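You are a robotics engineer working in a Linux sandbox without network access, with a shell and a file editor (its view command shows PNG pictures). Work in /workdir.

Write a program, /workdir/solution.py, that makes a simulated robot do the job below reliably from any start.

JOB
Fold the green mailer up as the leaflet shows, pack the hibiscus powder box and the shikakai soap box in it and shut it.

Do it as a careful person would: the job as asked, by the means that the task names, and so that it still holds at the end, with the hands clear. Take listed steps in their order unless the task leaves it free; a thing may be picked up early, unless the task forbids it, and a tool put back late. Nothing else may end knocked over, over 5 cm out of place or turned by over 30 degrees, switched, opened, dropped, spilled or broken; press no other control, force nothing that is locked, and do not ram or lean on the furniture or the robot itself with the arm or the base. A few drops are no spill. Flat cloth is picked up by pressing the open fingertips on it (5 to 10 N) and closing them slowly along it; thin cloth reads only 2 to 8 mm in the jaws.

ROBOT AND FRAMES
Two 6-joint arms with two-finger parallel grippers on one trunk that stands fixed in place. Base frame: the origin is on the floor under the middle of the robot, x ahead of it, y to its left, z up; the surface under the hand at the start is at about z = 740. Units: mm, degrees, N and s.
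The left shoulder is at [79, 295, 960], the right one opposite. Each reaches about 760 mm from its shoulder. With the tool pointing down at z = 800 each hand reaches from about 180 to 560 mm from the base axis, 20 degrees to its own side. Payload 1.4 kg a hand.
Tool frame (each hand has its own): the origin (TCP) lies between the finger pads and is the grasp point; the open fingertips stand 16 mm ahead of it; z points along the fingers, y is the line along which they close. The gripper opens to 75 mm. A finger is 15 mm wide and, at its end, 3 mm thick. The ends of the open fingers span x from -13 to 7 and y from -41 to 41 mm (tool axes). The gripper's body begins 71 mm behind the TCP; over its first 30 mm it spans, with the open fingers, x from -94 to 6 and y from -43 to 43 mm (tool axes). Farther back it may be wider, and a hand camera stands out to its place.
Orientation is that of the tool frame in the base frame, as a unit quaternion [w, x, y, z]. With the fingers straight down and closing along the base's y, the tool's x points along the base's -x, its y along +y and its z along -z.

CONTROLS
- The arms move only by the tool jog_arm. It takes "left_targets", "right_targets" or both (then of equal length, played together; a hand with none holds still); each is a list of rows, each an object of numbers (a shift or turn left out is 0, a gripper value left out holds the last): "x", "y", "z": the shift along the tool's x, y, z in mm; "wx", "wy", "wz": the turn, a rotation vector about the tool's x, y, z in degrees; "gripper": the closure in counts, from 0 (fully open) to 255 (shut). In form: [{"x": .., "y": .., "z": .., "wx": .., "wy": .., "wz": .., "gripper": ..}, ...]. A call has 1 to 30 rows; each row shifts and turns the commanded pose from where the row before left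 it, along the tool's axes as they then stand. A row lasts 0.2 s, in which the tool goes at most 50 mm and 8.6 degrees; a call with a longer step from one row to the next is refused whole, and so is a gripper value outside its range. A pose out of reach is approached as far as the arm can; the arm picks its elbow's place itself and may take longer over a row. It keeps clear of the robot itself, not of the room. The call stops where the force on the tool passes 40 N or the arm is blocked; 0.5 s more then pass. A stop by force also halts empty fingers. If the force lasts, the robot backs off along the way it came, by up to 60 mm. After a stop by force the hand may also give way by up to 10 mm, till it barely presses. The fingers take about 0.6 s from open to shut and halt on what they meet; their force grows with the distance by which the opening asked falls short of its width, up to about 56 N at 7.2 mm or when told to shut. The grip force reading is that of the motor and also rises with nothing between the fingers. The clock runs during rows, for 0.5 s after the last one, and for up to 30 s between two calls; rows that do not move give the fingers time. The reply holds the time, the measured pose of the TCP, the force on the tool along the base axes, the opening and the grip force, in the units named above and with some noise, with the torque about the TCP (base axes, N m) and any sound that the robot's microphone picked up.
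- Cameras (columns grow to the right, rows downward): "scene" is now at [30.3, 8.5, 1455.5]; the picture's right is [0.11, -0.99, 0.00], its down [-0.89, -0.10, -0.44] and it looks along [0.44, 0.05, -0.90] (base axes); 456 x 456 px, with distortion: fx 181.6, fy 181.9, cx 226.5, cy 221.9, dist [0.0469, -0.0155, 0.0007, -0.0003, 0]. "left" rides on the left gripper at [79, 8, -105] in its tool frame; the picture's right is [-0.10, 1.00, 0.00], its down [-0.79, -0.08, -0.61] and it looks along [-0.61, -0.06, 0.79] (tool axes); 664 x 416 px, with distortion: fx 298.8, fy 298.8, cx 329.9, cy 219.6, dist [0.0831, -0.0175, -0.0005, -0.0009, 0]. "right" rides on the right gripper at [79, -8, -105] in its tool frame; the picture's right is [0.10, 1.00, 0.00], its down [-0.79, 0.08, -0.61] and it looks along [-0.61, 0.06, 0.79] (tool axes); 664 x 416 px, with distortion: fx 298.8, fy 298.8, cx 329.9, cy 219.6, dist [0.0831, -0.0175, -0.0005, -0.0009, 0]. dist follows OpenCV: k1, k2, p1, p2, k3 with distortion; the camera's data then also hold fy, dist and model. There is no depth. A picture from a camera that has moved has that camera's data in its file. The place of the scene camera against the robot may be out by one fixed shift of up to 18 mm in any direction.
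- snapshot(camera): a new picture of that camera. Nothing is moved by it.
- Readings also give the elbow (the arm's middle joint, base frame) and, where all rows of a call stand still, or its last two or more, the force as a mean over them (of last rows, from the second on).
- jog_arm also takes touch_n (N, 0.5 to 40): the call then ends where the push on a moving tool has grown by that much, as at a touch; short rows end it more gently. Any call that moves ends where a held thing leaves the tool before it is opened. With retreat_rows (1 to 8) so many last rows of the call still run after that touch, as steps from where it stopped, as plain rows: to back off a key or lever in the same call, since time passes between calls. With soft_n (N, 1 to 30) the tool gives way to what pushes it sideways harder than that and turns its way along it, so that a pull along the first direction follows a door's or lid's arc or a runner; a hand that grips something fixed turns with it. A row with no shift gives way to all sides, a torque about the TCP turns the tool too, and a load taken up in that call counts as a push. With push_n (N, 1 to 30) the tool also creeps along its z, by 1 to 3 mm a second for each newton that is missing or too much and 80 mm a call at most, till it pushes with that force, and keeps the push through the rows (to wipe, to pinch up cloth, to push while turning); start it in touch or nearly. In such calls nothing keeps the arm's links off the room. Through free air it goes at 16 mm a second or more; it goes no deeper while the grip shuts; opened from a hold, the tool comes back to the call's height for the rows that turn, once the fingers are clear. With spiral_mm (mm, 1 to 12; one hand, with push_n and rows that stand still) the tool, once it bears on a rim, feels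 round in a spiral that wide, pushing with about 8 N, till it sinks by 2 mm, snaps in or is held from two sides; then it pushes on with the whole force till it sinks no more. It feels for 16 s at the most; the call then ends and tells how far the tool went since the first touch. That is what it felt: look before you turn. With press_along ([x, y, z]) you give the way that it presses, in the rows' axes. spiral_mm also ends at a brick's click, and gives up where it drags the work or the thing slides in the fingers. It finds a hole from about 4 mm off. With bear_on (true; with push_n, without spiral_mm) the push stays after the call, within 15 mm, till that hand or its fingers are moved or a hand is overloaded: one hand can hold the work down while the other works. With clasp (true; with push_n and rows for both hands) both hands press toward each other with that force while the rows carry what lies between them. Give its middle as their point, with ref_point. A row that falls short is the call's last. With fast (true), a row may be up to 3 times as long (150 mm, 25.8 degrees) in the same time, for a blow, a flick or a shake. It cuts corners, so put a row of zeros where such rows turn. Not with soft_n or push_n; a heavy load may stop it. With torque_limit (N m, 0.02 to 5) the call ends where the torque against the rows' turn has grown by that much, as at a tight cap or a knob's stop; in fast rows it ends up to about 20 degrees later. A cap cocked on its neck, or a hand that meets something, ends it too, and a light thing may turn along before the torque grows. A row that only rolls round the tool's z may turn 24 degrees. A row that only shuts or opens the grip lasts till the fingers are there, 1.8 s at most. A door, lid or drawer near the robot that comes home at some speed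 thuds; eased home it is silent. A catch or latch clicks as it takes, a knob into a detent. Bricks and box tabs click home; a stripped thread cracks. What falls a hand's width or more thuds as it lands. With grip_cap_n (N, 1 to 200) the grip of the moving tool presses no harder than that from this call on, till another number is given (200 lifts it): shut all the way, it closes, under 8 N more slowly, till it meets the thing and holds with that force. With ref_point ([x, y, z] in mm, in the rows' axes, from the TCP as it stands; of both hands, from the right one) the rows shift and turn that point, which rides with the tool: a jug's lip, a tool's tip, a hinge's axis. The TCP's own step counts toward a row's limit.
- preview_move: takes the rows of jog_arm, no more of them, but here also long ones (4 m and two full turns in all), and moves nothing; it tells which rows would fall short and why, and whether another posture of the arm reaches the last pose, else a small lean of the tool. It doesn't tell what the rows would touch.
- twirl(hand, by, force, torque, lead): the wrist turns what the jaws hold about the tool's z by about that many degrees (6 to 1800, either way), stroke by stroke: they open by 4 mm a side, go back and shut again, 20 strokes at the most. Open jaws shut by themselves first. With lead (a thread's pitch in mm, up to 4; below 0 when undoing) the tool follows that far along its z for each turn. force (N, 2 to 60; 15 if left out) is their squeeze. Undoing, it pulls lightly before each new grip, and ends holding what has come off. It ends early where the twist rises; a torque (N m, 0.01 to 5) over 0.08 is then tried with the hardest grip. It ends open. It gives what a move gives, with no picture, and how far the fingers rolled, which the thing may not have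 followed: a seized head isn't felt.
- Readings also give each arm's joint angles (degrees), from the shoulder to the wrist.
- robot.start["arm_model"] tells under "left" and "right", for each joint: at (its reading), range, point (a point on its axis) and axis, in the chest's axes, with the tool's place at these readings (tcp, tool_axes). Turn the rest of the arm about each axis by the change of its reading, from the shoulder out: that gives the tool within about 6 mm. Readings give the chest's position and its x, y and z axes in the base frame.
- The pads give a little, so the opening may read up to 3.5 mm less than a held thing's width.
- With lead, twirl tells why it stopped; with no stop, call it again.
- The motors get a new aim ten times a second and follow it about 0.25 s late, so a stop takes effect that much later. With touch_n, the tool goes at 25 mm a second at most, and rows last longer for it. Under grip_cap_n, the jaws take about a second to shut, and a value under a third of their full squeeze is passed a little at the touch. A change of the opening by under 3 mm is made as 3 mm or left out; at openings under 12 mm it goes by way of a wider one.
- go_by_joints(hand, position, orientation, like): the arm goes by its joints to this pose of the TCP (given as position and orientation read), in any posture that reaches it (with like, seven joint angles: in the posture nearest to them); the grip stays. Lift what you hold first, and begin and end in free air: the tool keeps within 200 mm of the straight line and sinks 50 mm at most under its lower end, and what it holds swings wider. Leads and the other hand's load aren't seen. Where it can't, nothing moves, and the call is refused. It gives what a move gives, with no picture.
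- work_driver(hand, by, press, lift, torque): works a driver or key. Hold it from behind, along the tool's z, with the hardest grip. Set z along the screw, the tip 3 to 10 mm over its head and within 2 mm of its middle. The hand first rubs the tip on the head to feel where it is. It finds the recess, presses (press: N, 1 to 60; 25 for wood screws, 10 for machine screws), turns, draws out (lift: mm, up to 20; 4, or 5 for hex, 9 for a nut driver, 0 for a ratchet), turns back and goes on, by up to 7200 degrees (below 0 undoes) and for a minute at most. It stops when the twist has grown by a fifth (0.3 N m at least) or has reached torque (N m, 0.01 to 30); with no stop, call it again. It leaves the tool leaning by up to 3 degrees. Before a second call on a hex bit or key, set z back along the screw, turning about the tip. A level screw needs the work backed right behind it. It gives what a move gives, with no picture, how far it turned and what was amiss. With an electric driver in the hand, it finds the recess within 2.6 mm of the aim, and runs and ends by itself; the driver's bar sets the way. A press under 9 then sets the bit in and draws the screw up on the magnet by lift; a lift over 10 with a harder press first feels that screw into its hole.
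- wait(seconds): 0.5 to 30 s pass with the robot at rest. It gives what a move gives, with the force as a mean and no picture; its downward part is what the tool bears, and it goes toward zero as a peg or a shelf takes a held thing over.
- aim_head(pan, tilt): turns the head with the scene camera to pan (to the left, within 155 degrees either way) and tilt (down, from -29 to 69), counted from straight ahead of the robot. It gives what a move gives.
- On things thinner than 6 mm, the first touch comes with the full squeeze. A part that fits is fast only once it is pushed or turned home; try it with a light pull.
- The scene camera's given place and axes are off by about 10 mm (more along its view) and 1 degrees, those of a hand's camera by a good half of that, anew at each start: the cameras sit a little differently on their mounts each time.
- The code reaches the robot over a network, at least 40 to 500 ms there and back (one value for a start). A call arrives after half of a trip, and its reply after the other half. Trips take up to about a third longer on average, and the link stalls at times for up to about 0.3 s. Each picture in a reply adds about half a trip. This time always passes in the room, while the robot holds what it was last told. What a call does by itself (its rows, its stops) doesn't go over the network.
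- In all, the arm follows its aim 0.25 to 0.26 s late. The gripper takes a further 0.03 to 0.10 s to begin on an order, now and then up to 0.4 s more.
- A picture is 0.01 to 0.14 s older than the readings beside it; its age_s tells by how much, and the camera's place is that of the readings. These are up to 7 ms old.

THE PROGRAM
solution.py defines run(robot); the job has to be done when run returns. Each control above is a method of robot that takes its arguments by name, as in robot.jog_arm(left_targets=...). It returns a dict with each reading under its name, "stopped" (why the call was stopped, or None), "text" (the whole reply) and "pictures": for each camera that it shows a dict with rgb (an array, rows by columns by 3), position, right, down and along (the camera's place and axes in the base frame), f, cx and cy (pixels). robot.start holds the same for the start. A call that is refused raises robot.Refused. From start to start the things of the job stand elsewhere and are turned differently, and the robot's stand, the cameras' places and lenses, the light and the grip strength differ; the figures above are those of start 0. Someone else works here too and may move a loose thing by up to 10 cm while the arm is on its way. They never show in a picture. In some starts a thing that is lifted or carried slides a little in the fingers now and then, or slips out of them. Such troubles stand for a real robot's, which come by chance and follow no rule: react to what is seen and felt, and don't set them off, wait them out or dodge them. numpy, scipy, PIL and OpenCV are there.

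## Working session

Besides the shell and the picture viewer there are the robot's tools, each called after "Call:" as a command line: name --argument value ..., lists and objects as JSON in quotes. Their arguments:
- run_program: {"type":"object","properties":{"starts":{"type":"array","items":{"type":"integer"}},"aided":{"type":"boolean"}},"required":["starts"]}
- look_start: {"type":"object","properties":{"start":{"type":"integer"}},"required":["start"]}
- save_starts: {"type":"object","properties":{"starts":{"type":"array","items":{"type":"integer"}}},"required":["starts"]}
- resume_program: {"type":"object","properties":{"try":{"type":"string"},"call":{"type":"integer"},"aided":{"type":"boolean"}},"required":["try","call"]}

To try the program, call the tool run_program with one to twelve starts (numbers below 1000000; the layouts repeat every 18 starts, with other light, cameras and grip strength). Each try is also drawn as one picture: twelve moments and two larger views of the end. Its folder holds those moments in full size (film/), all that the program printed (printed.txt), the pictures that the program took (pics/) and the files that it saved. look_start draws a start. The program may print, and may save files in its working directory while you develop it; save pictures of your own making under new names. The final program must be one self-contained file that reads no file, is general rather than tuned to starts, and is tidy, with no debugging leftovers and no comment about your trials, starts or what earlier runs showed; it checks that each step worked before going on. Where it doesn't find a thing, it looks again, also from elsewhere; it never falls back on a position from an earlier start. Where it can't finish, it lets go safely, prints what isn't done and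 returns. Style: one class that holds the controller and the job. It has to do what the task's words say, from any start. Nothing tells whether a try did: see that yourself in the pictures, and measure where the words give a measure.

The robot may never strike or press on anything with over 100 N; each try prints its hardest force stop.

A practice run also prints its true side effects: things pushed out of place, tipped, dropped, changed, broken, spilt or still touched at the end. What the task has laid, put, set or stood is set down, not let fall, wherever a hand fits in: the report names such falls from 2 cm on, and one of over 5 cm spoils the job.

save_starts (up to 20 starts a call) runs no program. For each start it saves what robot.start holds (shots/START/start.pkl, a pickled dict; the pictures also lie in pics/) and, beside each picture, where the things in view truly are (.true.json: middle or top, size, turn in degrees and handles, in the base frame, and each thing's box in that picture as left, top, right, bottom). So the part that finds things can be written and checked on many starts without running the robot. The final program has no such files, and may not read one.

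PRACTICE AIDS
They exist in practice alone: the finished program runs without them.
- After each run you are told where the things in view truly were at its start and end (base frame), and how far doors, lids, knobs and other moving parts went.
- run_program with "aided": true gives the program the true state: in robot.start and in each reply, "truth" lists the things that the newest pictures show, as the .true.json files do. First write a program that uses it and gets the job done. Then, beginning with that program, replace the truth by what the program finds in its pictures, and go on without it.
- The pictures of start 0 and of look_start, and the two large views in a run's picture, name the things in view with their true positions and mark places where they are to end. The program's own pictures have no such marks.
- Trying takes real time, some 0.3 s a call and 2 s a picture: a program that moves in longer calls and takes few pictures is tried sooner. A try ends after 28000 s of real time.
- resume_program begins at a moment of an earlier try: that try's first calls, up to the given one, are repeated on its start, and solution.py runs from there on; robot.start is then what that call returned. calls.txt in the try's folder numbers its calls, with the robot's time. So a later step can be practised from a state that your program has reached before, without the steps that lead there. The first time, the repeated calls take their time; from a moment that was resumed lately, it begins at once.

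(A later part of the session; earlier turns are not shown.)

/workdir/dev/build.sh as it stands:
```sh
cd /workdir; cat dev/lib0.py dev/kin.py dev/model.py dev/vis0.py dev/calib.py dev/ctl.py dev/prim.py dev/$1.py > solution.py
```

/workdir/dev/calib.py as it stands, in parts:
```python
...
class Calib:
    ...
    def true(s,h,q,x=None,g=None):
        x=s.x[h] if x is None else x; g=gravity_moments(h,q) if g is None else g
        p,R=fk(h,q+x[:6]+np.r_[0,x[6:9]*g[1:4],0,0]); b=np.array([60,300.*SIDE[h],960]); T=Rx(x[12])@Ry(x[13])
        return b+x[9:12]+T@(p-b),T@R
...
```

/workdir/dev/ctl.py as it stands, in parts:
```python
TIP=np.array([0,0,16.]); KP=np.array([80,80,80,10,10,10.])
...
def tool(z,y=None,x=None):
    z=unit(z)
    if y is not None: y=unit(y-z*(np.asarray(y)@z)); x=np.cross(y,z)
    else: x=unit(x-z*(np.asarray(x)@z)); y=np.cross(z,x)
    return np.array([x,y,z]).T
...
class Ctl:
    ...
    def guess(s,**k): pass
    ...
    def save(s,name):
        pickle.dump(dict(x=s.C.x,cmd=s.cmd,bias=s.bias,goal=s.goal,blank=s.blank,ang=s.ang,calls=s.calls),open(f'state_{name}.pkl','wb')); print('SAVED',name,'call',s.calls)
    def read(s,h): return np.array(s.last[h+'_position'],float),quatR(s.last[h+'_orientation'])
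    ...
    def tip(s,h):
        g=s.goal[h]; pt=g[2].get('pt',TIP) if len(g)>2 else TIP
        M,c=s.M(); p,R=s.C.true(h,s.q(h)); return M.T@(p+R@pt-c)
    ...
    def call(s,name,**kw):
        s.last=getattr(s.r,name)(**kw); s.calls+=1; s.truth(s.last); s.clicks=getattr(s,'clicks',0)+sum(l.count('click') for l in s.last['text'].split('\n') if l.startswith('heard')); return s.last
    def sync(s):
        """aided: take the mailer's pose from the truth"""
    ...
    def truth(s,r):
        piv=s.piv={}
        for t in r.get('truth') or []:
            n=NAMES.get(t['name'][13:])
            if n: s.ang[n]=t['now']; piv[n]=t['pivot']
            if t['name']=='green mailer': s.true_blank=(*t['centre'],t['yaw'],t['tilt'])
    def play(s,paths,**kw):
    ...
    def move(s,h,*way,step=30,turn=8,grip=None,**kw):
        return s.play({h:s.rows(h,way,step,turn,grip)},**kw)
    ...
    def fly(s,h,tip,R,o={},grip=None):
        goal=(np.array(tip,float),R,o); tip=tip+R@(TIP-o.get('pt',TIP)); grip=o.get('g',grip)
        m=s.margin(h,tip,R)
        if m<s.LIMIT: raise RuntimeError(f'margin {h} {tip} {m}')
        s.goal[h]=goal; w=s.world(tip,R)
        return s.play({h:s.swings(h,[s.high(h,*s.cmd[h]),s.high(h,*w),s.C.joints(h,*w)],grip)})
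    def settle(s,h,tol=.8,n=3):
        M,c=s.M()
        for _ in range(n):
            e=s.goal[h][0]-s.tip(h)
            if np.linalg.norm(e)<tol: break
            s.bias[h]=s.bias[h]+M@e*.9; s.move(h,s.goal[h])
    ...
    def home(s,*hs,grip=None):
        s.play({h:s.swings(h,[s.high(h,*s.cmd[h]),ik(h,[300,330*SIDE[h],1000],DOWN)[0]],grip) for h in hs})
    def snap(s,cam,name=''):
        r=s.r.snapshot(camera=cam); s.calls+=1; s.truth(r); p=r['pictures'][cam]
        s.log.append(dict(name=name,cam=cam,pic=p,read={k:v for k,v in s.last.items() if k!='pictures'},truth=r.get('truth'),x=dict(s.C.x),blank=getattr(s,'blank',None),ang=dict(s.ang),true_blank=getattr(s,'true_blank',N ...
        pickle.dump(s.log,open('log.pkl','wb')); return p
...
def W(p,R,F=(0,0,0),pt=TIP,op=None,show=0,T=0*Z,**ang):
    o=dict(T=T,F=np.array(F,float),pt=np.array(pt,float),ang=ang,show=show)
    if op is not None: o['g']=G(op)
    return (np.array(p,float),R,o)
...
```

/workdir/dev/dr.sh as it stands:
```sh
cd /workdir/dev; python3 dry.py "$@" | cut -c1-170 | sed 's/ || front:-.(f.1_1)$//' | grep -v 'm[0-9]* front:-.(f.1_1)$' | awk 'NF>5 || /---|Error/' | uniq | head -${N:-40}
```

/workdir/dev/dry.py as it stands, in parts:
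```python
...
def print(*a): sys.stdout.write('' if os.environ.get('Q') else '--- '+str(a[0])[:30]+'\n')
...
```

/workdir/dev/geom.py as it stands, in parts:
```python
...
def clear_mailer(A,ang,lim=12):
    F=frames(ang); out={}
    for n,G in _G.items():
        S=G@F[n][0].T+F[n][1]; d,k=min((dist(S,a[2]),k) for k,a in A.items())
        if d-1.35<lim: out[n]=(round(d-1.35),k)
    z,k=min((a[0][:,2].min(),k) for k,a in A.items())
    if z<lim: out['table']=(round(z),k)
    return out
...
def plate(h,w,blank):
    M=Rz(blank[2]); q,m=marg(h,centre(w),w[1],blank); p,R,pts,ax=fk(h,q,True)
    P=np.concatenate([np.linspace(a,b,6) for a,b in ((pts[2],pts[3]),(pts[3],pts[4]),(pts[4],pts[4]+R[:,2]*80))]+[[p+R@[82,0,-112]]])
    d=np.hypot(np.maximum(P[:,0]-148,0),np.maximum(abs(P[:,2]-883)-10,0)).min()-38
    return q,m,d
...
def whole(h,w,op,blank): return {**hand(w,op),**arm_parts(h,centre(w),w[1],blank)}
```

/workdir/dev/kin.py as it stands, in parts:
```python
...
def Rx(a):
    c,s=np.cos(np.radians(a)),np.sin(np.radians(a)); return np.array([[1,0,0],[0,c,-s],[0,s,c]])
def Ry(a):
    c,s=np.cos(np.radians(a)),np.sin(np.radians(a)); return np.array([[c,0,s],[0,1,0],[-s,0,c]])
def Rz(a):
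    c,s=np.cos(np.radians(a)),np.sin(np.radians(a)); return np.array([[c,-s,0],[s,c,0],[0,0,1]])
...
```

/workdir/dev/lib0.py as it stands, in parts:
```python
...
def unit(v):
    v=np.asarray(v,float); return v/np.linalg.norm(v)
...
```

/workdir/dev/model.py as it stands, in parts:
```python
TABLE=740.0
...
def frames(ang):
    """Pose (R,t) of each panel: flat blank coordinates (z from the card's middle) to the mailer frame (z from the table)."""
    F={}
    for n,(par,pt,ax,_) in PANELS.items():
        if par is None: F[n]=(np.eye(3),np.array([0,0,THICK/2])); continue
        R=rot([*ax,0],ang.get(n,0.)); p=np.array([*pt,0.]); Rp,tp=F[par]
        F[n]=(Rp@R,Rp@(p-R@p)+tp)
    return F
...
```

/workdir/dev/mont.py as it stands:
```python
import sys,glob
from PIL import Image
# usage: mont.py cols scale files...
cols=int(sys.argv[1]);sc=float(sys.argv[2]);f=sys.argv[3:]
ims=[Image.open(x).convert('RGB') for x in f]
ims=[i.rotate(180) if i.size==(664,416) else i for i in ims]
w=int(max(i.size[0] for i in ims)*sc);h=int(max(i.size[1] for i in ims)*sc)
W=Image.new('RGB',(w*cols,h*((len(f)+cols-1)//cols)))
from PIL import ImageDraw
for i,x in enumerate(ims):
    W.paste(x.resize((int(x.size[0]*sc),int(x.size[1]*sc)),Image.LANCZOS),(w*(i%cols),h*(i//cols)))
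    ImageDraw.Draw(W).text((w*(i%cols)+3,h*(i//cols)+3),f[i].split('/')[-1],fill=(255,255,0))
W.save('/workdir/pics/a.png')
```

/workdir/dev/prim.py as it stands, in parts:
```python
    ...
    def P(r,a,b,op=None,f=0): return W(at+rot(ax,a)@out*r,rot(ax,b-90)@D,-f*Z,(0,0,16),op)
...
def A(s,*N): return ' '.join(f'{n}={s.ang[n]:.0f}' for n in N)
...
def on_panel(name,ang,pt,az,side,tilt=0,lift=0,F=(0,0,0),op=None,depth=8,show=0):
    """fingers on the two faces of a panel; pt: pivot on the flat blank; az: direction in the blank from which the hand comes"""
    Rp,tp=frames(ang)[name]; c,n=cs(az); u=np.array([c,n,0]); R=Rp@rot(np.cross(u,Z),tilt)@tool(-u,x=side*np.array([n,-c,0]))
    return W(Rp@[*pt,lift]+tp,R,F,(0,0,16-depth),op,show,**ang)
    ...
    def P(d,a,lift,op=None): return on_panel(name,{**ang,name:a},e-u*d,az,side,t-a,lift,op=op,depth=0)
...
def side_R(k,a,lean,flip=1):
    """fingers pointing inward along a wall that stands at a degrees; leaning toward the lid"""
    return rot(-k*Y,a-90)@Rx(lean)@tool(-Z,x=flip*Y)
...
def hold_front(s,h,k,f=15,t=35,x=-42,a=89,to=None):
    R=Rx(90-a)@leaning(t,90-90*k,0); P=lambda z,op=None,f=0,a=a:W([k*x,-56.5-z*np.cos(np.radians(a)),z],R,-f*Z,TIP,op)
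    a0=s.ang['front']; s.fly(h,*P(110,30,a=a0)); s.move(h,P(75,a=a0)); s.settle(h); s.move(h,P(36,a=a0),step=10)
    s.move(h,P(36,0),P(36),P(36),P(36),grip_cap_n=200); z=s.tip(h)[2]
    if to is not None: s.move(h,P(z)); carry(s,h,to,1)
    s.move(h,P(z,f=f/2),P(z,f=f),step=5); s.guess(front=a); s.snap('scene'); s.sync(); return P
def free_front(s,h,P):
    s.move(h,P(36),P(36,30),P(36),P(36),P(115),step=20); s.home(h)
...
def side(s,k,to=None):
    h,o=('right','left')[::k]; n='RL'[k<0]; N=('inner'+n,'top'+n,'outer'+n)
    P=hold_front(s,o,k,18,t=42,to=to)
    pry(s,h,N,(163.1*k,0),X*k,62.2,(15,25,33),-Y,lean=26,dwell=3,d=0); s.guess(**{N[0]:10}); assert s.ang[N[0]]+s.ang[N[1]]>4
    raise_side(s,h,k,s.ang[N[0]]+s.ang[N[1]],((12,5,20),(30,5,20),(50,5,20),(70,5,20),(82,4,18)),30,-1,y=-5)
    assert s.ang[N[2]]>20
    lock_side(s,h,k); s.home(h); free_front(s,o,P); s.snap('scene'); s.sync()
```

Call:
resume_program --try "069_start13" --call 304 --aided true

```text
start 13: the program crashed; ended at 857 s after 39 calls; force stops 0; side effects: hair mailer front is still touched; picture: runs/070_start13/film.png
truly, at the start (base frame, mm): green mailer middle [409.0, -35.0, 741.0], turned -80.0 degrees; hibiscus powder box middle [502.0, 205.0, 749.0], turned 17.0 degrees; green mailer inside top [413.0, -35.0, 743.0], turned -80.0 degrees; shikakai soap box middle [372.0, 252.0, 749.0], turned -177.0 degrees; green mailer left inner wall middle [376.0, 156.0, 741.0], turned to 0.0 degrees (shut 90.0, open 0.0); green mailer left wall top middle [382.0, 122.0, 741.0], turned to 0.0 degrees (shut 90.0, open 0.0); green mailer left outer wall middle [388.0, 88.0, 741.0], turned to -0.0 degrees (shut 90.0, open 0.0); green mailer left front ear middle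 [304.0, 63.0, 741.0], turned to -0.0 degrees (shut 90.0, open 0.0); folded uniform shorts middle [378.0, -617.0, 763.0], turned -90.0 degrees; green mailer left back ear middle [475.0, 93.0, 741.0], turned to 0.0 degrees (shut 90.0, open 0.0); folded uniform shorts middle [366.0, -627.0, 747.0], turned -91.0 degrees; green mailer right inner wall middle [442.0, -227.0, 741.0], turned to 0.0 degrees (shut 90.0, open 0.0); green mailer left lid wing middle [563.0, 98.0, 741.0], turned to 0.0 degrees (shut 90.0, open 0.0); green mailer front wall middle [323.0, -50.0, 741.0], turned to 0.0 degrees (shut 90.0, open 0.0); green mailer right front ear middle [343.0, -163.0, 741.0], turned to -0.0 degrees (shut 90.0, open 0.0); green mailer right wall top middle [436.0, -193.0, 741.0], turned to 0.0 degrees (shut 90.0, open 0.0)
truly, at the end (base frame, mm): green mailer middle [416.0, -86.0, 742.0], turned -89.0 degrees; hibiscus powder box middle [514.0, 214.0, 749.0], turned 13.0 degrees; green mailer inside top [420.0, -86.0, 743.0], turned -89.0 degrees; shikakai soap box middle [372.0, 250.0, 749.0], turned -177.0 degrees; green mailer front wall middle [359.0, -86.0, 773.0], turned to 88.4 degrees (shut 90.0, open 0.0); green mailer right inner wall middle [417.0, -172.0, 775.0], turned to 101.4 degrees (shut 90.0, open 0.0); green mailer right wall top middle [417.0, -176.0, 805.0], turned to 77.8 degrees (shut 90.0, open 0.0); green mailer right outer wall middle [417.0, -179.0, 773.0], turned to 89.7 degrees (shut 90.0, open 0.0); green mailer left inner wall middle [414.0, 108.0, 746.0], turned to 9.9 degrees (shut 90.0, open 0.0); green mailer right back ear middle [450.0, -175.0, 773.0], turned to 89.5 degrees (shut 90.0, open 0.0); green mailer left wall top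 middle [414.0, 74.0, 742.0], turned to -1.5 degrees (shut 90.0, open 0.0); green mailer back wall middle [474.0, -85.0, 773.0], turned to 87.9 degrees (shut 90.0, open 0.0); green mailer left lid wing middle [478.0, 20.0, 860.0], turned to -1.4 degrees (shut 90.0, open 0.0); green mailer left outer wall middle [415.0, 39.0, 742.0], turned to 0.2 degrees (shut 90.0, open 0.0); green mailer left front ear middle [383.0, 3.0, 772.0], turned to 92.7 degrees (shut 90.0, open 0.0); green mailer left back ear middle [448.0, 5.0, 773.0], turned to 88.4 degrees (shut 90.0, open 0.0)
truly, parts that move: green mailer left inner wall turns from 90 (shut) to 0 (open) degrees: 0 at the start, 0 to 30.2 on the way, 9.9 at the end; green mailer left wall top turns from 90 (shut) to 0 (open) degrees: 0 at the start, -4.6 to 1.5 on the way, -1.5 at the end; green mailer left outer wall turns from 90 (shut) to 0 (open) degrees: -0 at the start, -0.1 to 0.4 on the way, 0.2 at the end; green mailer left front ear turns from 90 (shut) to 0 (open) degrees: -0 at the start, -0 to 92.9 on the way, 92.7 at the end; green mailer left back ear turns from 90 (shut) to 0 (open) degrees: 0 at the start, 0 to 88.6 on the way, 88.4 at the end; green mailer right inner wall turns from 90 (shut) to 0 (open) degrees: 0 at the start, 0 to 107.9 on the way, 101.4 at the end; green mailer left lid wing turns from 90 (shut) to 0 (open) degrees: 0 at the start, -1.5 to 1.5 on the way, -1.4 at the end; green mailer front wall turns from 90 (shut) to 0 (open) degrees: 0 at the start, 0 to 88.9 on the way, 88.4 at the end
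('innerL', 'topL', 'outerL') [0 -0 -0 g0 o67.9,-0.6 i2.9,1.6] [0 -0 -0 g8 o66.3,-1.0 i6.7,0.9] [13 1 -0 g6 o63.0,13.1 i5.0,1.1] [22 2 -0 g8 o58.0,22.9 i5.2,2.3] [30 1 -0 g7 o53.5,29.2 i3.8,1.8] [30 1 -0 g8 o53.9,29.2 i4.2,1.8] rest [9.7, -1.5, 0.1]
raised outerL=0 topL=-2 innerL=10 (416.0, -86.0, 742.0, -89.0, 0)
Traceback (most recent call last):
  File "solution.py", line 665, in run
    side(s,-1,(415,-90,-90)); s.save('tray')
    ~~~~^^^^^^^^^^^^^^^^^^^^
  File "solution.py", line 661, in side
    assert s.ang[N[2]]>20
           ^^^^^^^^^^^^^^
AssertionError
```

```bash
cd /workdir/runs/070_start13; tail -18 trace.txt | cut -c1-150; ls pics | tail -3; python3 ../../dev/mont.py 2 1.3 film/08*.png film/09*.png film/10*.png pics/$(ls pics | grep png | tail -1)
```

```text
323 l* g-167,0,3 e2,-2,-2 F-3,-4,16 op56.7/7 r g42,-57,36 e4,-2,-3 F-2,0,18 op2.3/54 mv1,-0,0,0,0 innerL=30
325 l* g-167,0,3 e-6,-1,1 F-1,-1,17 op73.7/0 r g42,-57,36 e4,-2,-3 F-1,1,19 op2.1/54 mv1,-0,0,0,0 innerL=8 topL=-2
326 l* g-161,0,48 e-5,-0,-5 F-2,-0,-1 op74.5/0 r g42,-57,36 e4,-2,-3 F-1,1,19 op2.1/54 mv1,-0,1,0,0 innerL=10 wingL=-2
327 l* g-233,-5,51 e-1,1,4 F1,1,2 op30.2/0 r g42,-57,36 e3,-2,-3 F-0,-0,19 op2.1/54 mv0,-0,1,0,0 lid=-2
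328 l* g-233,-5,7 e1,-1,3 F-0,-1,3 op30.2/0 r g42,-57,36 e3,-2,-3 F1,-1,18 op2.1/54 mv0,-0,1,0,0 
329 l* g-233,-5,7 e2,-1,4 F-1,-2,4 op30.2/0 r g42,-57,36 e3,-2,-3 F-1,-1,17 op2.1/54 mv0,-0,1,0,0 
330 l* g-233,-5,7 e2,-0,4 F-0,-3,8 op30.2/0 r g42,-57,36 e3,-2,-3 F-0,-0,16 op2.1/54 mv0,-0,1,0,0 
331 l* g-233,-5,7 e3,-1,5 F1,-2,6 op30.2/0 r g42,-57,36 e3,-2,-3 F-0,-1,18 op2.1/54 mv0,-0,1,0,0 
332 l* g-208,-5,1 e-1,4,4 F-2,-1,3 op30.0/0 r g42,-57,36 e3,-2,-3 F1,-0,18 op2.1/54 mv0,-0,0,0,0 innerL=4 topL=-5
333 l* g-207,-5,20 e-3,1,-8 F-0,1,-2 op30.2/0 r g42,-57,36 e3,-2,-3 F0,-1,19 op2.1/54 mv0,-0,0,0,0 innerL=8 topL=-2
334 l* g-206,-5,22 e-2,-0,-7 F-1,-1,1 op0.0/38 r g42,-57,36 e3,-2,-3 F-0,-1,18 op2.1/54 mv0,-0,1,0,0 innerL=10 topL=-2
335 l* g-199,-5,45 e-0,2,-4 F-0,0,-3 op0.0/39 r g42,-57,36 e3,-2,-3 F-0,-0,17 op2.1/54 mv0,-0,1,0,0 
336 l* g-181,-5,76 e3,1,-5 F-1,-0,-2 op0.0/39 r g42,-57,36 e3,-2,-3 F-1,-0,17 op2.1/54 mv0,-0,1,0,0 
337 l* g-150,-5,101 e7,4,-1 F-1,-2,-1 op0.0/38 r g42,-57,36 e3,-2,-3 F-1,-1,18 op2.1/54 mv0,-0,1,0,0 
338 l* g-112,-5,115 e7,3,-6 F-3,-2,-0 op0.0/38 r g42,-57,36 e3,-2,-3 F-1,-1,17 op2.1/54 mv0,-0,1,0,0 
339 l* g-91,-5,117 e7,2,-7 F-2,-2,1 op0.0/38 r g42,-57,36 e3,-2,-3 F-1,0,17 op2.1/54 mv0,-0,1,0,0 
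341 l* g-180,-5,80 e-3,2,-7 F1,-0,2 op0.0/39 r g42,-57,36 e3,-2,-3 F-1,0,18 op2.1/54 mv0,-0,1,0,0 
342 l* g-201,-5,101 e-3,2,-10 F1,-1,-0 op30.0/0 r g42,-57,36 e3,-2,-3 F-0,-0,19 op2.1/54 mv0,-0,1,0,0 
369_scene.png
399_left.json
399_left.png
```

View /workdir/pics/a.png

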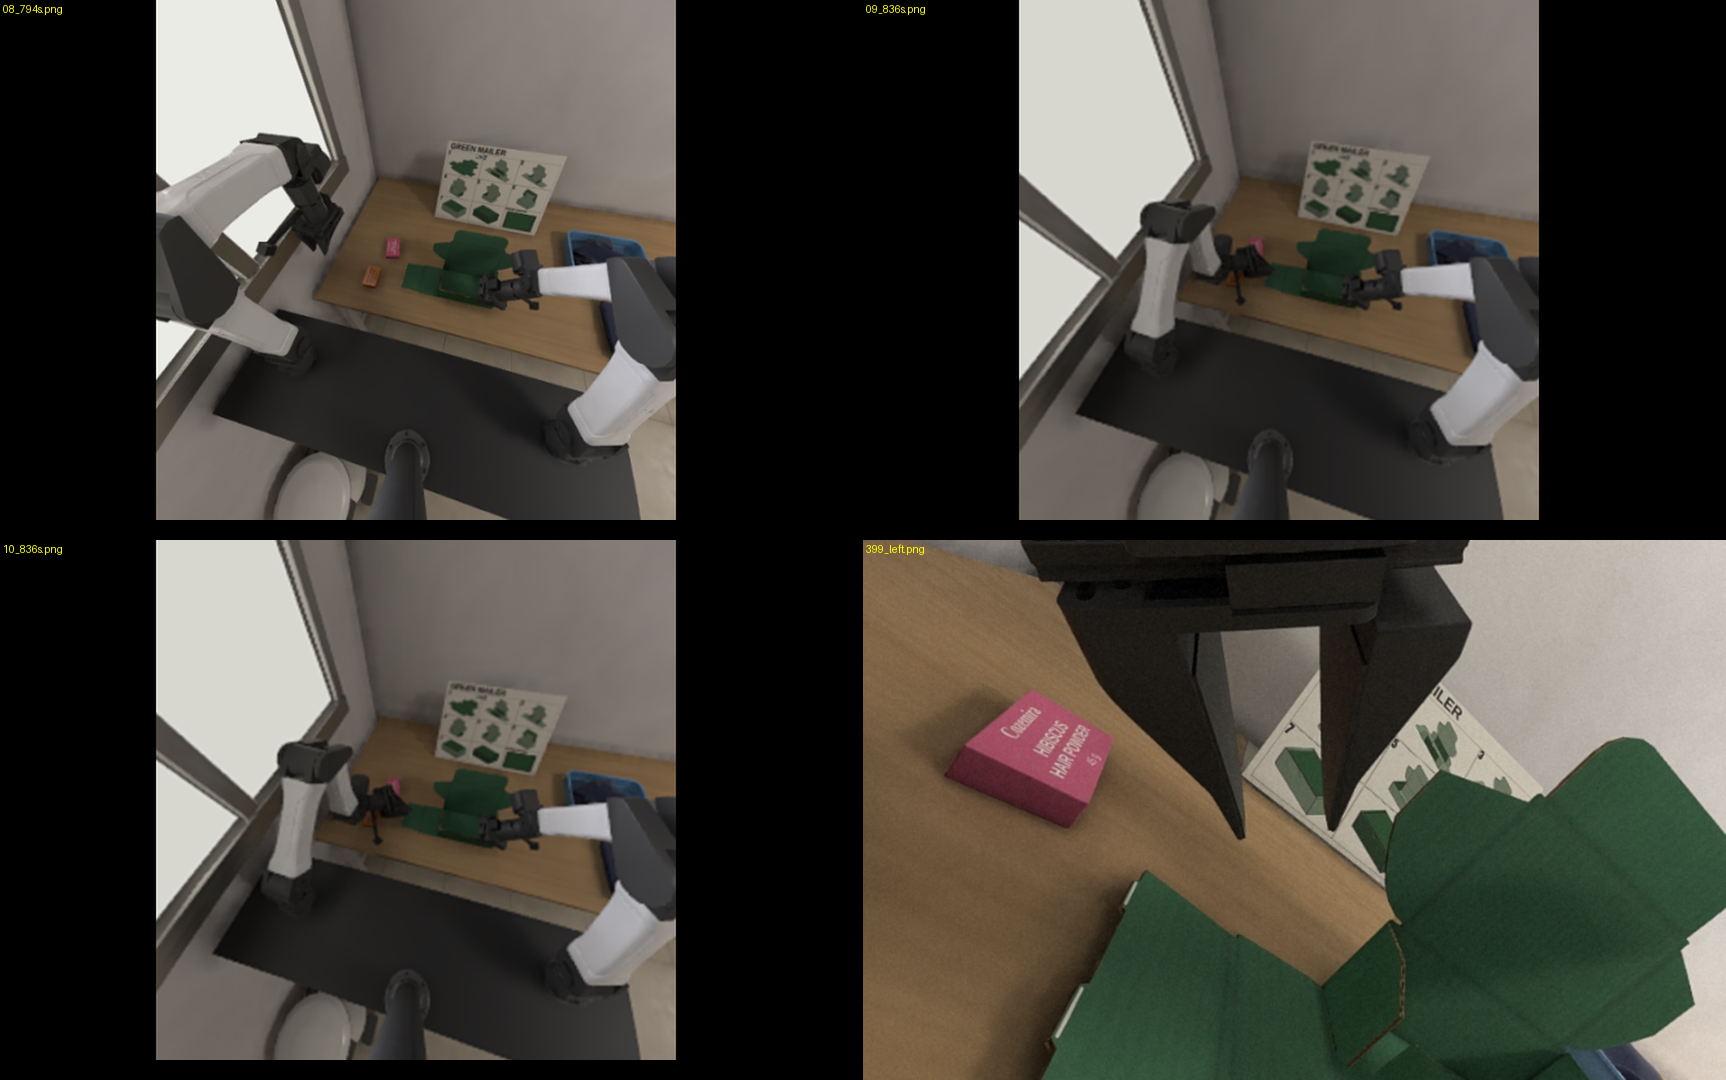

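```bash
cd /workdir/dev; python3 - <<'E'
import json
t=json.load(open('../shots/13/pics/000_scene.true.json'))
t=t if isinstance(t,list) else t.get('things',t)
for a in t:
    if 'box' in a['name'] or 'inside' in a['name'] or a['name'].endswith('lid') or 'tuck' in a['name']: print(a)
s=open('ctl.py').read()
s=s.replace("            if t['name']=='green mailer': s.true_blank","            if t['name'].endswith(' box'): s.box[t['name'][0]]=np.array([*t['centre'],t['yaw']])\n            if t['name']=='green mailer': s.true_blank")
s=s.replace("    LIMIT=1\n","    LIMIT=1; box={'h':np.array([514,214,749,13.]),'s':np.array([372,252,749,-177.])}\n")
open('ctl.py','w').write(s)
E
cat >> prim.py <<'E'
BW={'h':52,'s':48}
def box_R(yaw,lean,flip): return Rz(yaw)@Ry(-lean)@tool(-Z,x=flip*X)
def pick(s,h,b,lean,flip,turn=0):
    """the long side of the box runs along yaw; lean: fingers point that way"""
    M,c=s.M(); p=M.T@(s.box[b][:3]-c); p[2]=0; R=box_R(s.box[b][3]+turn-s.blank[2],lean,flip); P=lambda z,op=None:W(p+Z*z,R,pt=(0,0,10),op=op)
    s.fly(h,*P(80,75)); s.move(h,P(35)); s.settle(h); s.move(h,P(11),step=10); s.move(h,P(11,0),*[P(11)]*6,grip_cap_n=15); print('pick',s.last[h+'_opening'],s.last[h+'_gripper_force']); s.move(h,P(90),step=15)
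def put(s,h,b,p,yaw,lean,flip,z0=0,over=110):
    R=box_R(yaw,lean,flip); P=lambda z,op=None:W([*p,z0+z],R,pt=(0,0,10),op=op)
    s.fly(h,*P(over)); s.move(h,P(over-15)); s.settle(h); s.move(h,P(25),step=12); s.settle(h,1.5,1); s.move(h,P(9),step=6); s.move(h,P(10,BW[b]+6),P(10),P(10),P(10),P(over),step=15); s.snap(h); print('put',s.box[b],s.true_blank)
def park(s,h,b,to,yaw,turn=0):
    M,c=s.M(); pick(s,h,b,0,-1,turn); put(s,h,b,(M.T@(np.array([*to,TABLE])-c))[:2],yaw-s.blank[2],0,-1,over=60)
E
cat > e42.py <<'E'
def run(robot):
    s=Ctl(robot,('069_start13','sideR'))
    park(s,'left','s',(490,300),0,180); s.home('left')
    side(s,-1,(415,-70,-90)); s.save('tray')
E
N=8 sh dr.sh e42; sh build.sh e42
```

```text
{'name': 'hibiscus powder box', 'centre': [502.0, 205.0, 749.0], 'size': [90.0, 52.0, 19.0], 'yaw': 17.0, 'tilt': 0, 'foot_top_z': [740.0, 759.0], 'box': [204, 210, 215, 229]}
{'name': 'green mailer inside', 'top': [413.0, -35.0, 743.0], 'size': [142.0, 86.0], 'yaw': -80.0}
{'name': 'shikakai soap box', 'centre': [372.0, 252.0, 749.0], 'size': [78.0, 48.0, 19.0], 'yaw': -177.0, 'tilt': 0, 'foot_top_z': [740.0, 759.0], 'box': [180, 233, 198, 253]}
--- pick
--- put
l [-162    0    3] m64 wingL:3(body)
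l [-162    0    3] m55 wingL:3(body)
l [-162    0    3] m49 tuck:6(m5) wingL:3(body)
l [-160    0   11] m48 tuck:5(m5) wingL:4(body)
l [-156    0   48] m41 tuck:7(m5) wingL:4(body)
--- ('innerL', 'topL', 'outerL')
```

Call:
resume_program --try "069_start13" --call 304 --aided true

```text
start 13: the program ran to its end; ended at 978 s after 96 calls; force stops 0; side effects: none; picture: runs/071_start13/film.png
truly, at the start (base frame, mm): green mailer middle [409.0, -35.0, 741.0], turned -80.0 degrees; hibiscus powder box middle [502.0, 205.0, 749.0], turned 17.0 degrees; green mailer inside top [413.0, -35.0, 743.0], turned -80.0 degrees; shikakai soap box middle [372.0, 252.0, 749.0], turned -177.0 degrees; green mailer left inner wall middle [376.0, 156.0, 741.0], turned to 0.0 degrees (shut 90.0, open 0.0); green mailer left wall top middle [382.0, 122.0, 741.0], turned to 0.0 degrees (shut 90.0, open 0.0); green mailer left outer wall middle [388.0, 88.0, 741.0], turned to -0.0 degrees (shut 90.0, open 0.0); green mailer left front ear middle [304.0, 63.0, 741.0], turned to -0.0 degrees (shut 90.0, open 0.0); folded uniform shorts middle [378.0, -617.0, 763.0], turned -90.0 degrees; green mailer left back ear middle [475.0, 93.0, 741.0], turned to 0.0 degrees (shut 90.0, open 0.0); folded uniform shorts middle [366.0, -627.0, 747.0], turned -91.0 degrees; green mailer right inner wall middle [442.0, -227.0, 741.0], turned to 0.0 degrees (shut 90.0, open 0.0); green mailer left lid wing middle [563.0, 98.0, 741.0], turned to 0.0 degrees (shut 90.0, open 0.0); green mailer front wall middle [323.0, -50.0, 741.0], turned to 0.0 degrees (shut 90.0, open 0.0); green mailer right front ear middle [343.0, -163.0, 741.0], turned to -0.0 degrees (shut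 90.0, open 0.0); green mailer right wall top middle [436.0, -193.0, 741.0], turned to 0.0 degrees (shut 90.0, open 0.0)
truly, at the end (base frame, mm): green mailer middle [419.0, -65.0, 741.0], turned -90.0 degrees; hibiscus powder box middle [514.0, 214.0, 749.0], turned 13.0 degrees; green mailer inside top [423.0, -65.0, 743.0], turned -90.0 degrees; shikakai soap box middle [489.0, 297.0, 749.0], turned 180.0 degrees; green mailer right lid wing middle [479.0, -170.0, 860.0], turned to -1.1 degrees (shut 90.0, open 0.0); green mailer right wall top middle [419.0, -155.0, 805.0], turned to 77.5 degrees (shut 90.0, open 0.0); green mailer right outer wall middle [419.0, -159.0, 773.0], turned to 89.7 degrees (shut 90.0, open 0.0); green mailer right inner wall middle [419.0, -152.0, 775.0], turned to 101.7 degrees (shut 90.0, open 0.0); green mailer right back ear middle [451.0, -155.0, 772.0], turned to 89.5 degrees (shut 90.0, open 0.0); green mailer tuck flap middle [481.0, -65.0, 942.0], turned to -0.7 degrees (shut 90.0, open 0.0); green mailer lid middle [478.0, -65.0, 859.0], turned to -1.1 degrees (shut 90.0, open 0.0); green mailer front wall middle [362.0, -65.0, 773.0], turned to 89.0 degrees (shut 90.0, open 0.0); green mailer left lid wing middle [479.0, 40.0, 860.0], turned to -1.2 degrees (shut 90.0, open 0.0); folded uniform shorts middle [378.0, -617.0, 763.0], turned -90.0 degrees; green mailer left wall top middle [419.0, 25.0, 805.0], turned to 82.6 degrees (shut 90.0, open 0.0); folded uniform shorts middle [366.0, -627.0, 747.0], turned -91.0 degrees
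truly, parts that move: green mailer left inner wall turns from 90 (shut) to 0 (open) degrees: 0 at the start, 0 to 111.6 on the way, 96.7 at the end; green mailer left wall top turns from 90 (shut) to 0 (open) degrees: 0 at the start, -2.4 to 99.1 on the way, 82.6 at the end; green mailer left outer wall turns from 90 (shut) to 0 (open) degrees: -0 at the start, -0.1 to 90.4 on the way, 89.6 at the end; green mailer left front ear turns from 90 (shut) to 0 (open) degrees: -0 at the start, -0 to 92.8 on the way, 89.5 at the end; green mailer left back ear turns from 90 (shut) to 0 (open) degrees: 0 at the start, 0 to 90.1 on the way, 89.5 at the end; green mailer right inner wall turns from 90 (shut) to 0 (open) degrees: 0 at the start, 0 to 101.7 on the way, 101.7 at the end; green mailer left lid wing turns from 90 (shut) to 0 (open) degrees: 0 at the start, -2.5 to 1.2 on the way, -1.2 at the end; green mailer front wall turns from 90 (shut) to 0 (open) degrees: 0 at the start, 0 to 89.3 on the way, 89 at the end
pick 47.9 15.6
put [489. 297. 749. 180.] (416.0, -11.0, 741.0, -90.0, 0)
('innerL', 'topL', 'outerL') [0 0 -0 g0 o66.6,-0.7 i1.1,1.2] [0 -0 -0 g9 o64.7,-0.4 i3.6,1.3] [12 3 -0 g7 o62.3,14.2 i3.0,1.5] [21 3 -0 g8 o57.6,24.2 i3.9,2.4] [30 3 -0 g7 o52.6,30.7 i2.6,1.8] [30 3 -0 g7 o52.6,30.9 i2.6,2.0] rest [11.4, -1.1, 0.1]
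raised outerL=40 topL=-1 innerL=10 (416.0, -65.0, 742.0, -89.0, 0)
down outerL=90 topL=99 innerL=51 back=88 e [-0.5  1.  -0. ] op 31.1 0.5
shut outerL=90 topL=68 innerL=112 back=86 e [1.5 2.3 4.3] op 8.4 53.6
   >> 378 heard: click, click
30 outerL=90 topL=80 innerL=100 back=89 e [ -7.2  -1.8 -11.8] op 9.4 17.5
shut outerL=90 topL=80 innerL=100 back=89 e [ 0.3  1.5 -2.7] op 8.6 53.5
30 outerL=90 topL=83 innerL=98 back=89 e [ -6.5  -3.5 -16.9] op 9.2 15.3
end outerL=90 topL=83 innerL=97 back=89 e [-0.4  0.9 -5.2] op 26.0 0.0
SAVED tray call 400
```

```bash
cd /workdir/dev; cat > t6.py <<'E'
exec(open('/workdir/dev/geom.py').read()); exec(open('/workdir/dev/prim.py').read())
T=dict(front=89,back=89,bearR=90,bearL=90,fearR=90,fearL=90,outerR=90,outerL=90,topR=80,topL=80,innerR=100,innerL=100)
for az in (0,10,20,30,45):
  for side in (1,-1):
    ws=[(a,on_panel('tuck',{**T,'tuck':a},(62,229.3+34),az,side,op=0)) for a in (0,30,60,90,120,135,150)]
    res=[]
    for yaw in (-150,-135,-120,-105,-90,-75):
        for x in (360,400,440,480):
            for y in (-150,-75,0,75):
                b=(x,y,yaw); r=[plate('right',w,b) for a,w in ws]; res.append((min(min(v[1],v[2]) for v in r),b))
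    m,b=max(res); n=sum(r[0]>8 for r in res)
    print(az,side,'best',round(m),b,'n',n,[ (a,{k:v for k,v in clear_mailer(whole('right',w,0,b),{**T,'tuck':a},6).items() if k!='tuck'}) for a,w in ws[-2:]])
    if n: print('    ',sorted({r[1][2] for r in res if r[0]>8}))
E
python3 t6.py
```

```text
0 1 best -31 (480, 0, -135) n 0 [(135, {'wingR': (-2, 'body')}), (150, {'lid': (5, 'f+1_1'), 'wingR': (-5, 'f+1_2')})]
0 -1 best -31 (360, -150, -105) n 0 [(135, {'lid': (-1, 'f-1_0'), 'wingR': (-9, 'f-1_2')}), (150, {'lid': (-2, 'f-1_0'), 'wingR': (-9, 'f-1_2')})]
10 1 best -13 (480, 75, -90) n 0 [(135, {'wingR': (-2, 'body')}), (150, {'lid': (6, 'f+1_0'), 'wingR': (-5, 'body')})]
10 -1 best -10 (480, 75, -75) n 0 [(135, {'lid': (2, 'f-1_0'), 'wingR': (-8, 'f-1_2')}), (150, {'lid': (-1, 'f-1_0'), 'wingR': (-9, 'f-1_2')})]
20 1 best -23 (480, 75, -90) n 0 [(135, {'outerR': (2, 'f+1_2'), 'topR': (1, 'f+1_2'), 'fearR': (5, 'body'), 'wingR': (4, 'body')}), (150, {'outerR': (-2, 'f+1_2'), 'topR': (-2, 'f+1_2'), 'innerR': (4, 'f+1_2'), 'bearR': (3, 'f+1_2'), 'fearR': (5, 'body'), 'wingR': (-3, 'body'), 'table': (-15, 'm4')})]
20 -1 best -15 (480, 75, -75) n 0 [(135, {'lid': (4, 'f-1_0'), 'wingR': (-7, 'f-1_2')}), (150, {'lid': (2, 'f-1_0'), 'wingR': (-9, 'f-1_2')})]
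30 1 best -27 (480, 75, -75) n 0 [(135, {'front': (-1, 'conn'), 'outerR': (-12, 'body'), 'topR': (-12, 'body'), 'innerR': (-7, 'body'), 'fearR': (-10, 'body'), 'table': (-17, 'm4')}), (150, {'front': (-2, 'body'), 'lid': (6, 'f+1_0'), 'outerR': (-12, 'body'), 'topR': (-12, 'body'), 'innerR': (-7, 'body'), 'bearR': (-9, 'body'), 'fearR': (-10, 'body'), 'wingR': (0, 'body'), 'table': (-55, 'm4')})]
30 -1 best -21 (480, 75, -75) n 0 [(135, {'outerR': (5, 'cam'), 'wingR': (-4, 'f-1_2')}), (150, {'lid': (3, 'f-1_0'), 'outerR': (5, 'cam'), 'wingR': (-9, 'f-1_2'), 'table': (-1, 'cam')})]
45 1 best -34 (480, 75, -90) n 0 [(135, {'front': (-14, 'conn'), 'outerR': (-19, 'body'), 'topR': (-19, 'body'), 'innerR': (-19, 'body'), 'fearR': (-16, 'body'), 'table': (-32, 'm4')}), (150, {'base': (-1, 'body'), 'front': (-7, 'body'), 'lid': (6, 'f+1_0'), 'outerR': (-19, 'body'), 'topR': (-19, 'body'), 'innerR': (-19, 'body'), 'bearR': (-19, 'body'), 'fearR': (-15, 'body'), 'wingR': (3, 'body'), 'table': (-74, 'm4')})]
45 -1 best -27 (480, 75, -75) n 0 [(135, {'front': (-14, 'cam'), 'outerR': (-13, 'cam'), 'topR': (-3, 'cam'), 'innerR': (-11, 'cam'), 'fearR': (-14, 'cam'), 'wingR': (5, 'f-1_1'), 'table': (1, 'm4')}), (150, {'base': (-7, 'cam'), 'front': (-7, 'cam'), 'lid': (6, 'f-1_0'), 'outerR': (-15, 'cam'), 'topR': (6, 'cam'), 'innerR': (-16, 'cam'), 'bearR': (1, 'cam'), 'fearR': (-18, 'cam'), 'wingR': (-2, 'f-1_1'), 'table': (-30, 'm4')})]
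```

```bash
cd /workdir/dev; cat > t6.py <<'E'
exec(open('/workdir/dev/geom.py').read()); exec(open('/workdir/dev/prim.py').read())
T=dict(front=89,back=89,bearR=90,bearL=90,fearR=90,fearL=90,outerR=90,outerL=90,topR=80,topL=80,innerR=100,innerL=100)
for az in (30,45,60,75,90):
  for side in (1,-1):
    ws=[(a,on_panel('tuck',{**T,'tuck':a},(50,229.3+40),az,side,op=0)) for a in (0,30,60,90,100,110,120,130,140)]
    res=[]
    for yaw in (-135,-120,-105,-90,-75,-60,-45):
        for x in (360,400,440,480):
            for y in (-150,-75,0,75):
                b=(x,y,yaw); r=[plate('right',w,b) for a,w in ws]; ok=np.minimum.accumulate([min(v[1],v[2]) for v in r])>7; res.append((ws[ok.sum()-1][0] if ok[0] else -1,b))
    m,b=max(res); b0=[r[0] for r in res if r[1] in((400,0,-90),(440,0,-90),(400,-75,-90),(440,-75,-90))]
    print(az,side,'best',m,b,'n110',sum(r[0]>=110 for r in res),'nom',b0,[(a,{k:v for k,v in clear_mailer(whole('right',w,0,b),{**T,'tuck':a},6).items() if k!='tuck'}) for a,w in ws if a==m])
E
python3 t6.py
```

```text
30 1 best 90 (480, 75, -135) n110 0 nom [60, 60, 60, 60] [(90, {})]
30 -1 best 90 (480, 0, -90) n110 0 nom [60, -1, 60, 60] [(90, {})]
45 1 best 90 (480, 75, -105) n110 0 nom [60, 60, 60, 60] [(90, {})]
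45 -1 best 60 (480, 0, -90) n110 0 nom [60, 60, 60, 60] [(60, {})]
60 1 best 90 (480, 75, -120) n110 0 nom [60, 60, 60, -1] [(90, {})]
60 -1 best 60 (480, -150, -105) n110 0 nom [60, 60, 60, 60] [(60, {})]
75 1 best 90 (480, -75, -135) n110 0 nom [60, -1, -1, -1] [(90, {})]
75 -1 best 60 (480, -150, -105) n110 0 nom [60, -1, -1, -1] [(60, {})]
90 1 best 60 (400, -150, -120) n110 0 nom [-1, -1, -1, -1] [(60, {})]
90 -1 best 60 (400, -150, -90) n110 0 nom [-1, -1, -1, -1] [(60, {})]
```

```bash
cd /workdir/dev; cat > t6.py <<'E'
exec(open('/workdir/dev/geom.py').read()); exec(open('/workdir/dev/prim.py').read())
T=dict(front=89,back=89,bearR=90,bearL=90,fearR=90,fearL=90,outerR=90,outerL=90,topR=80,topL=80,innerR=100,innerL=100)
for az in (30,45,60,75,90):
  for side in (1,-1):
    ws=[(a,on_panel('tuck',{**T,'tuck':a},(50,229.3+40),az,side,op=0)) for a in range(0,110,5)]
    o=''
    for yaw in (-120,-105,-90,-75):
        for x,y in ((400,0),(400,-75),(450,0),(450,-75)):
                b=(x,y,yaw); r=[plate('right',w,b) for a,w in ws]; ok=np.minimum.accumulate([min(v[1],v[2]) for v in r])>7; o+='%4d'%(ws[ok.sum()-1][0] if ok[0] else -1)
        o+=' |'
    print(az,'%2d'%side,o)
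E
python3 t6.py
```

```text
30  1   75  65  75  75 |  75  70  75  75 |  75  75  80  80 |  80  -1  -1  -1 |
30 -1   -1  -1  -1  -1 |  -1  -1  -1  -1 |  -1  80  85  85 |  90  -1  -1  -1 |
45  1   80  75  85  80 |  80  75  80  75 |  80  75  80  80 |  80  -1  -1  -1 |
45 -1   -1  -1  -1  -1 |  -1  -1  -1  -1 |  80  80  85  80 |  85  -1  -1  -1 |
60  1   85  80  85  85 |  80  80  85  80 |  80  80  -1  -1 |  -1  -1  -1  -1 |
60 -1   -1  -1  -1  -1 |  -1  -1  -1  -1 |  80  75  80  80 |  80  -1  -1  -1 |
75  1   90  85  -1  85 |  85  85  -1  -1 |  -1  80  -1  -1 |  -1  -1  -1  -1 |
75 -1   -1  -1  -1  -1 |  -1  -1  -1  -1 |  -1  80  -1  -1 |  -1  -1  -1  -1 |
90  1   -1  -1  -1  -1 |  -1  -1  -1  -1 |  -1  -1  -1  -1 |  -1  -1  -1  -1 |
90 -1   -1  -1  -1  -1 |  -1  -1  -1  -1 |  -1  -1  -1  -1 |  -1  -1  -1  -1 |
```

```bash
cd /workdir/dev; cat >> prim.py <<'E'
def fold_tuck(s,h,k,a1=76):
    def P(a,d=0,op=None,u=0,show=0):
        p,R,o=on_panel('tuck',dict(back=89,tuck=a),(k*(57+d*.707),264.7+d*.707),90-45*k,k,op=op,depth=0,show=show); F=u*(Y*1.2-Z*3)
        return W(p,R,F,TIP,op,show,T=X*215*u+np.cross([p[0],57,174]-p,F),tuck=a)
    s.fly(h,*P(0,60,36)); s.move(h,P(0,30)); s.settle(h); s.move(h,P(0),step=10); s.move(h,P(0,0,0),P(0),P(0),P(0),grip_cap_n=200)
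    s.move(h,P(15,u=.8),*[P(a,u=1,show=a==a1) for a in (25,35,45,55,65,a1)],turn=4); o=A(s,'tuck','lid'); s.call('wait',seconds=5)
    s.move(h,P(60,u=.5),P(42),P(42,0,36),P(42),P(42),P(42,45),turn=5); s.snap(h); s.guess(tuck=42); print('tuck1',o,'rest',A(s,'tuck','lid','back'))
def press_tuck(s,h,k,a1=155,dwell=30):
    def Q(a,off=2,u=0,show=0):
        Rp,tp=frames(dict(back=89,tuck=a))['tuck']; p=Rp@[k*25,229.3+47,-off]+tp; d=unit(np.array([p[0],57,64])-p); arm=abs(np.cross([p[0],57,174]-p,d)[0])
        t=np.interp(a,[40,155],[22,62]); return W(p,Ry(25*k)@Rx(t)@tool(-Z,x=-Y),d*u*215/arm,TIP,0,show,tuck=a)
    s.fly(h,*Q(42,40)); s.move(h,Q(42,16)); s.settle(h); s.move(h,Q(42),Q(55,u=.3),Q(70,u=.8),step=6)
    for aa in ((80,90,100),(110,120,130),(140,148,a1)): s.move(h,*[Q(a,u=1,show=a==a1) for a in aa],step=6,turn=4); print('tuck2',aa[-1],A(s,'tuck','lid','back'),s.tip(h)-s.goal[h][0])
    s.call('wait',seconds=dwell); s.move(h,Q(140,u=.75),Q(120,u=.45),Q(100,u=.15),Q(85),Q(85,30),step=8); s.snap(h); s.guess(tuck=88); print('rest',A(s,'tuck','lid','back'))
def push_wing(s,h,k,a1=155,dwell=20):
    n='wing'+'RL'[k<0]
    def Q(a,off=7,f=0,up=0,show=0):
        ang={'back':89,'lid':3*f*np.cos(np.radians(a)),n:a}; Rp,tp=frames(ang)[n]; u=np.clip((a-50)/80,0,1)
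        return W(Rp@[k*(82+44),180,-off]+tp+up*k*X,side_R(k,33,15+25*u,-1),f*Rp@Z,TIP,0,show,**ang)
    s.fly(h,*Q(0,24,up=40)); s.move(h,Q(0,24)); s.settle(h); s.move(h,Q(0),Q(10,f=2),Q(25,f=3),Q(45,f=3),step=8)
    for aa in ((60,75,90),(105,120),(135,a1)): s.move(h,*[Q(a,5,3,show=a==a1) for a in aa],step=6,turn=4); print(n,aa[-1],A(s,n,'lid','back','tuck'),s.tip(h)-s.goal[h][0])
    s.call('wait',seconds=dwell); s.move(h,Q(130,f=1.5),Q(110,f=.7),Q(90,f=.2),Q(78),Q(75,16),Q(75,16,up=50),step=12); s.snap(h); s.guess(**{n:90}); print('rest',A(s,n,'lid','back','tuck'))
E
cat > e43.py <<'E'
def run(robot):
    s=Ctl(robot,('071_start13','tray')); s.box['s']=np.array([489,297,749,180.]); h='left'; s.ang.update(back=89,lid=0,tuck=0)
    for b,x,turn in (('h',30,0),('s',-32,180)):
        pick(s,h,b,28,-1,turn); put(s,h,b,(x,4),90,28,-1,2.7)
    s.home(h); s.snap('scene'); s.sync(); s.save('packed')
    P=hold_front(s,'left',1,t=42,to=(420,-30,-90)); fold_tuck(s,'right',1); press_tuck(s,'right',1); push_wing(s,'right',1); s.home('right'); free_front(s,'left',P); s.snap('scene'); s.sync(); s.save('tucked')
    P=hold_front(s,'right',-1,t=42); push_wing(s,'left',-1); s.home('left'); free_front(s,'right',P); s.snap('scene'); s.sync(); s.save('wings')
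E
N=70 sh dr.sh e43; sh build.sh e43
```

```text
--- pick
l [ 30   4 113] m16 tuck:5(body)
l [30  4 98] m18 tuck:5(body)
l [30  4 28] m24 lid:5(body)
l [30  4 12] m25 lid:4(body)
l [ 30   4 113] m16 tuck:5(body)
--- put
--- pick
  FLY left 15/16 {'tuck': (5, 'body')} hands 130
l [-32   4 113] m39 tuck:5(body)
l [-32   4  98] m41 tuck:5(body)
l [-32   4  28] m49 lid:5(body) wingL:6(body)
l [-32   4  12] m49 lid:4(body) wingL:6(body)
l [-32   4 113] m39 tuck:5(body)
--- put
r [ 57  35 200] m43  || tuck:6(m5)
r [ 57  36 201] m46  || tuck:7(m5)
r [ 89  15 225] m43  || tuck:7(m5)
--- tuck1
  FLY right 7/17 {'tuck': (2, 'f+1_0')} hands 45
  FLY right 9/17 {'tuck': (6, 'f+1_0')} hands 42
r [ 25  59 236] m38  || tuck:7(m5)
r [ 25  41 220] m47  || tuck:7(m5)
r [ 25  30 211] m50  || tuck:7(m5)
--- tuck2
--- rest
r [127  52 125] m33  || tuck:7(body)
r [125  38 123] m33  || tuck:3(body)
r [118  26 122] m34  || tuck:7(body)
--- wingR
--- rest
l [-127   52  125] m37  || tuck:7(body)
l [-125   38  123] m37  || tuck:3(body)
l [-118   26  122] m38  || tuck:7(body)
--- wingL
--- rest
```

```bash
cd /workdir/dev; sed -i 's/put(s,h,b,(x,4),90,28/put(s,h,b,(x,1),90,31/; s/pick(s,h,b,28,/pick(s,h,b,31,/' e43.py; sh build.sh e43
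```

```text
(no output)
```

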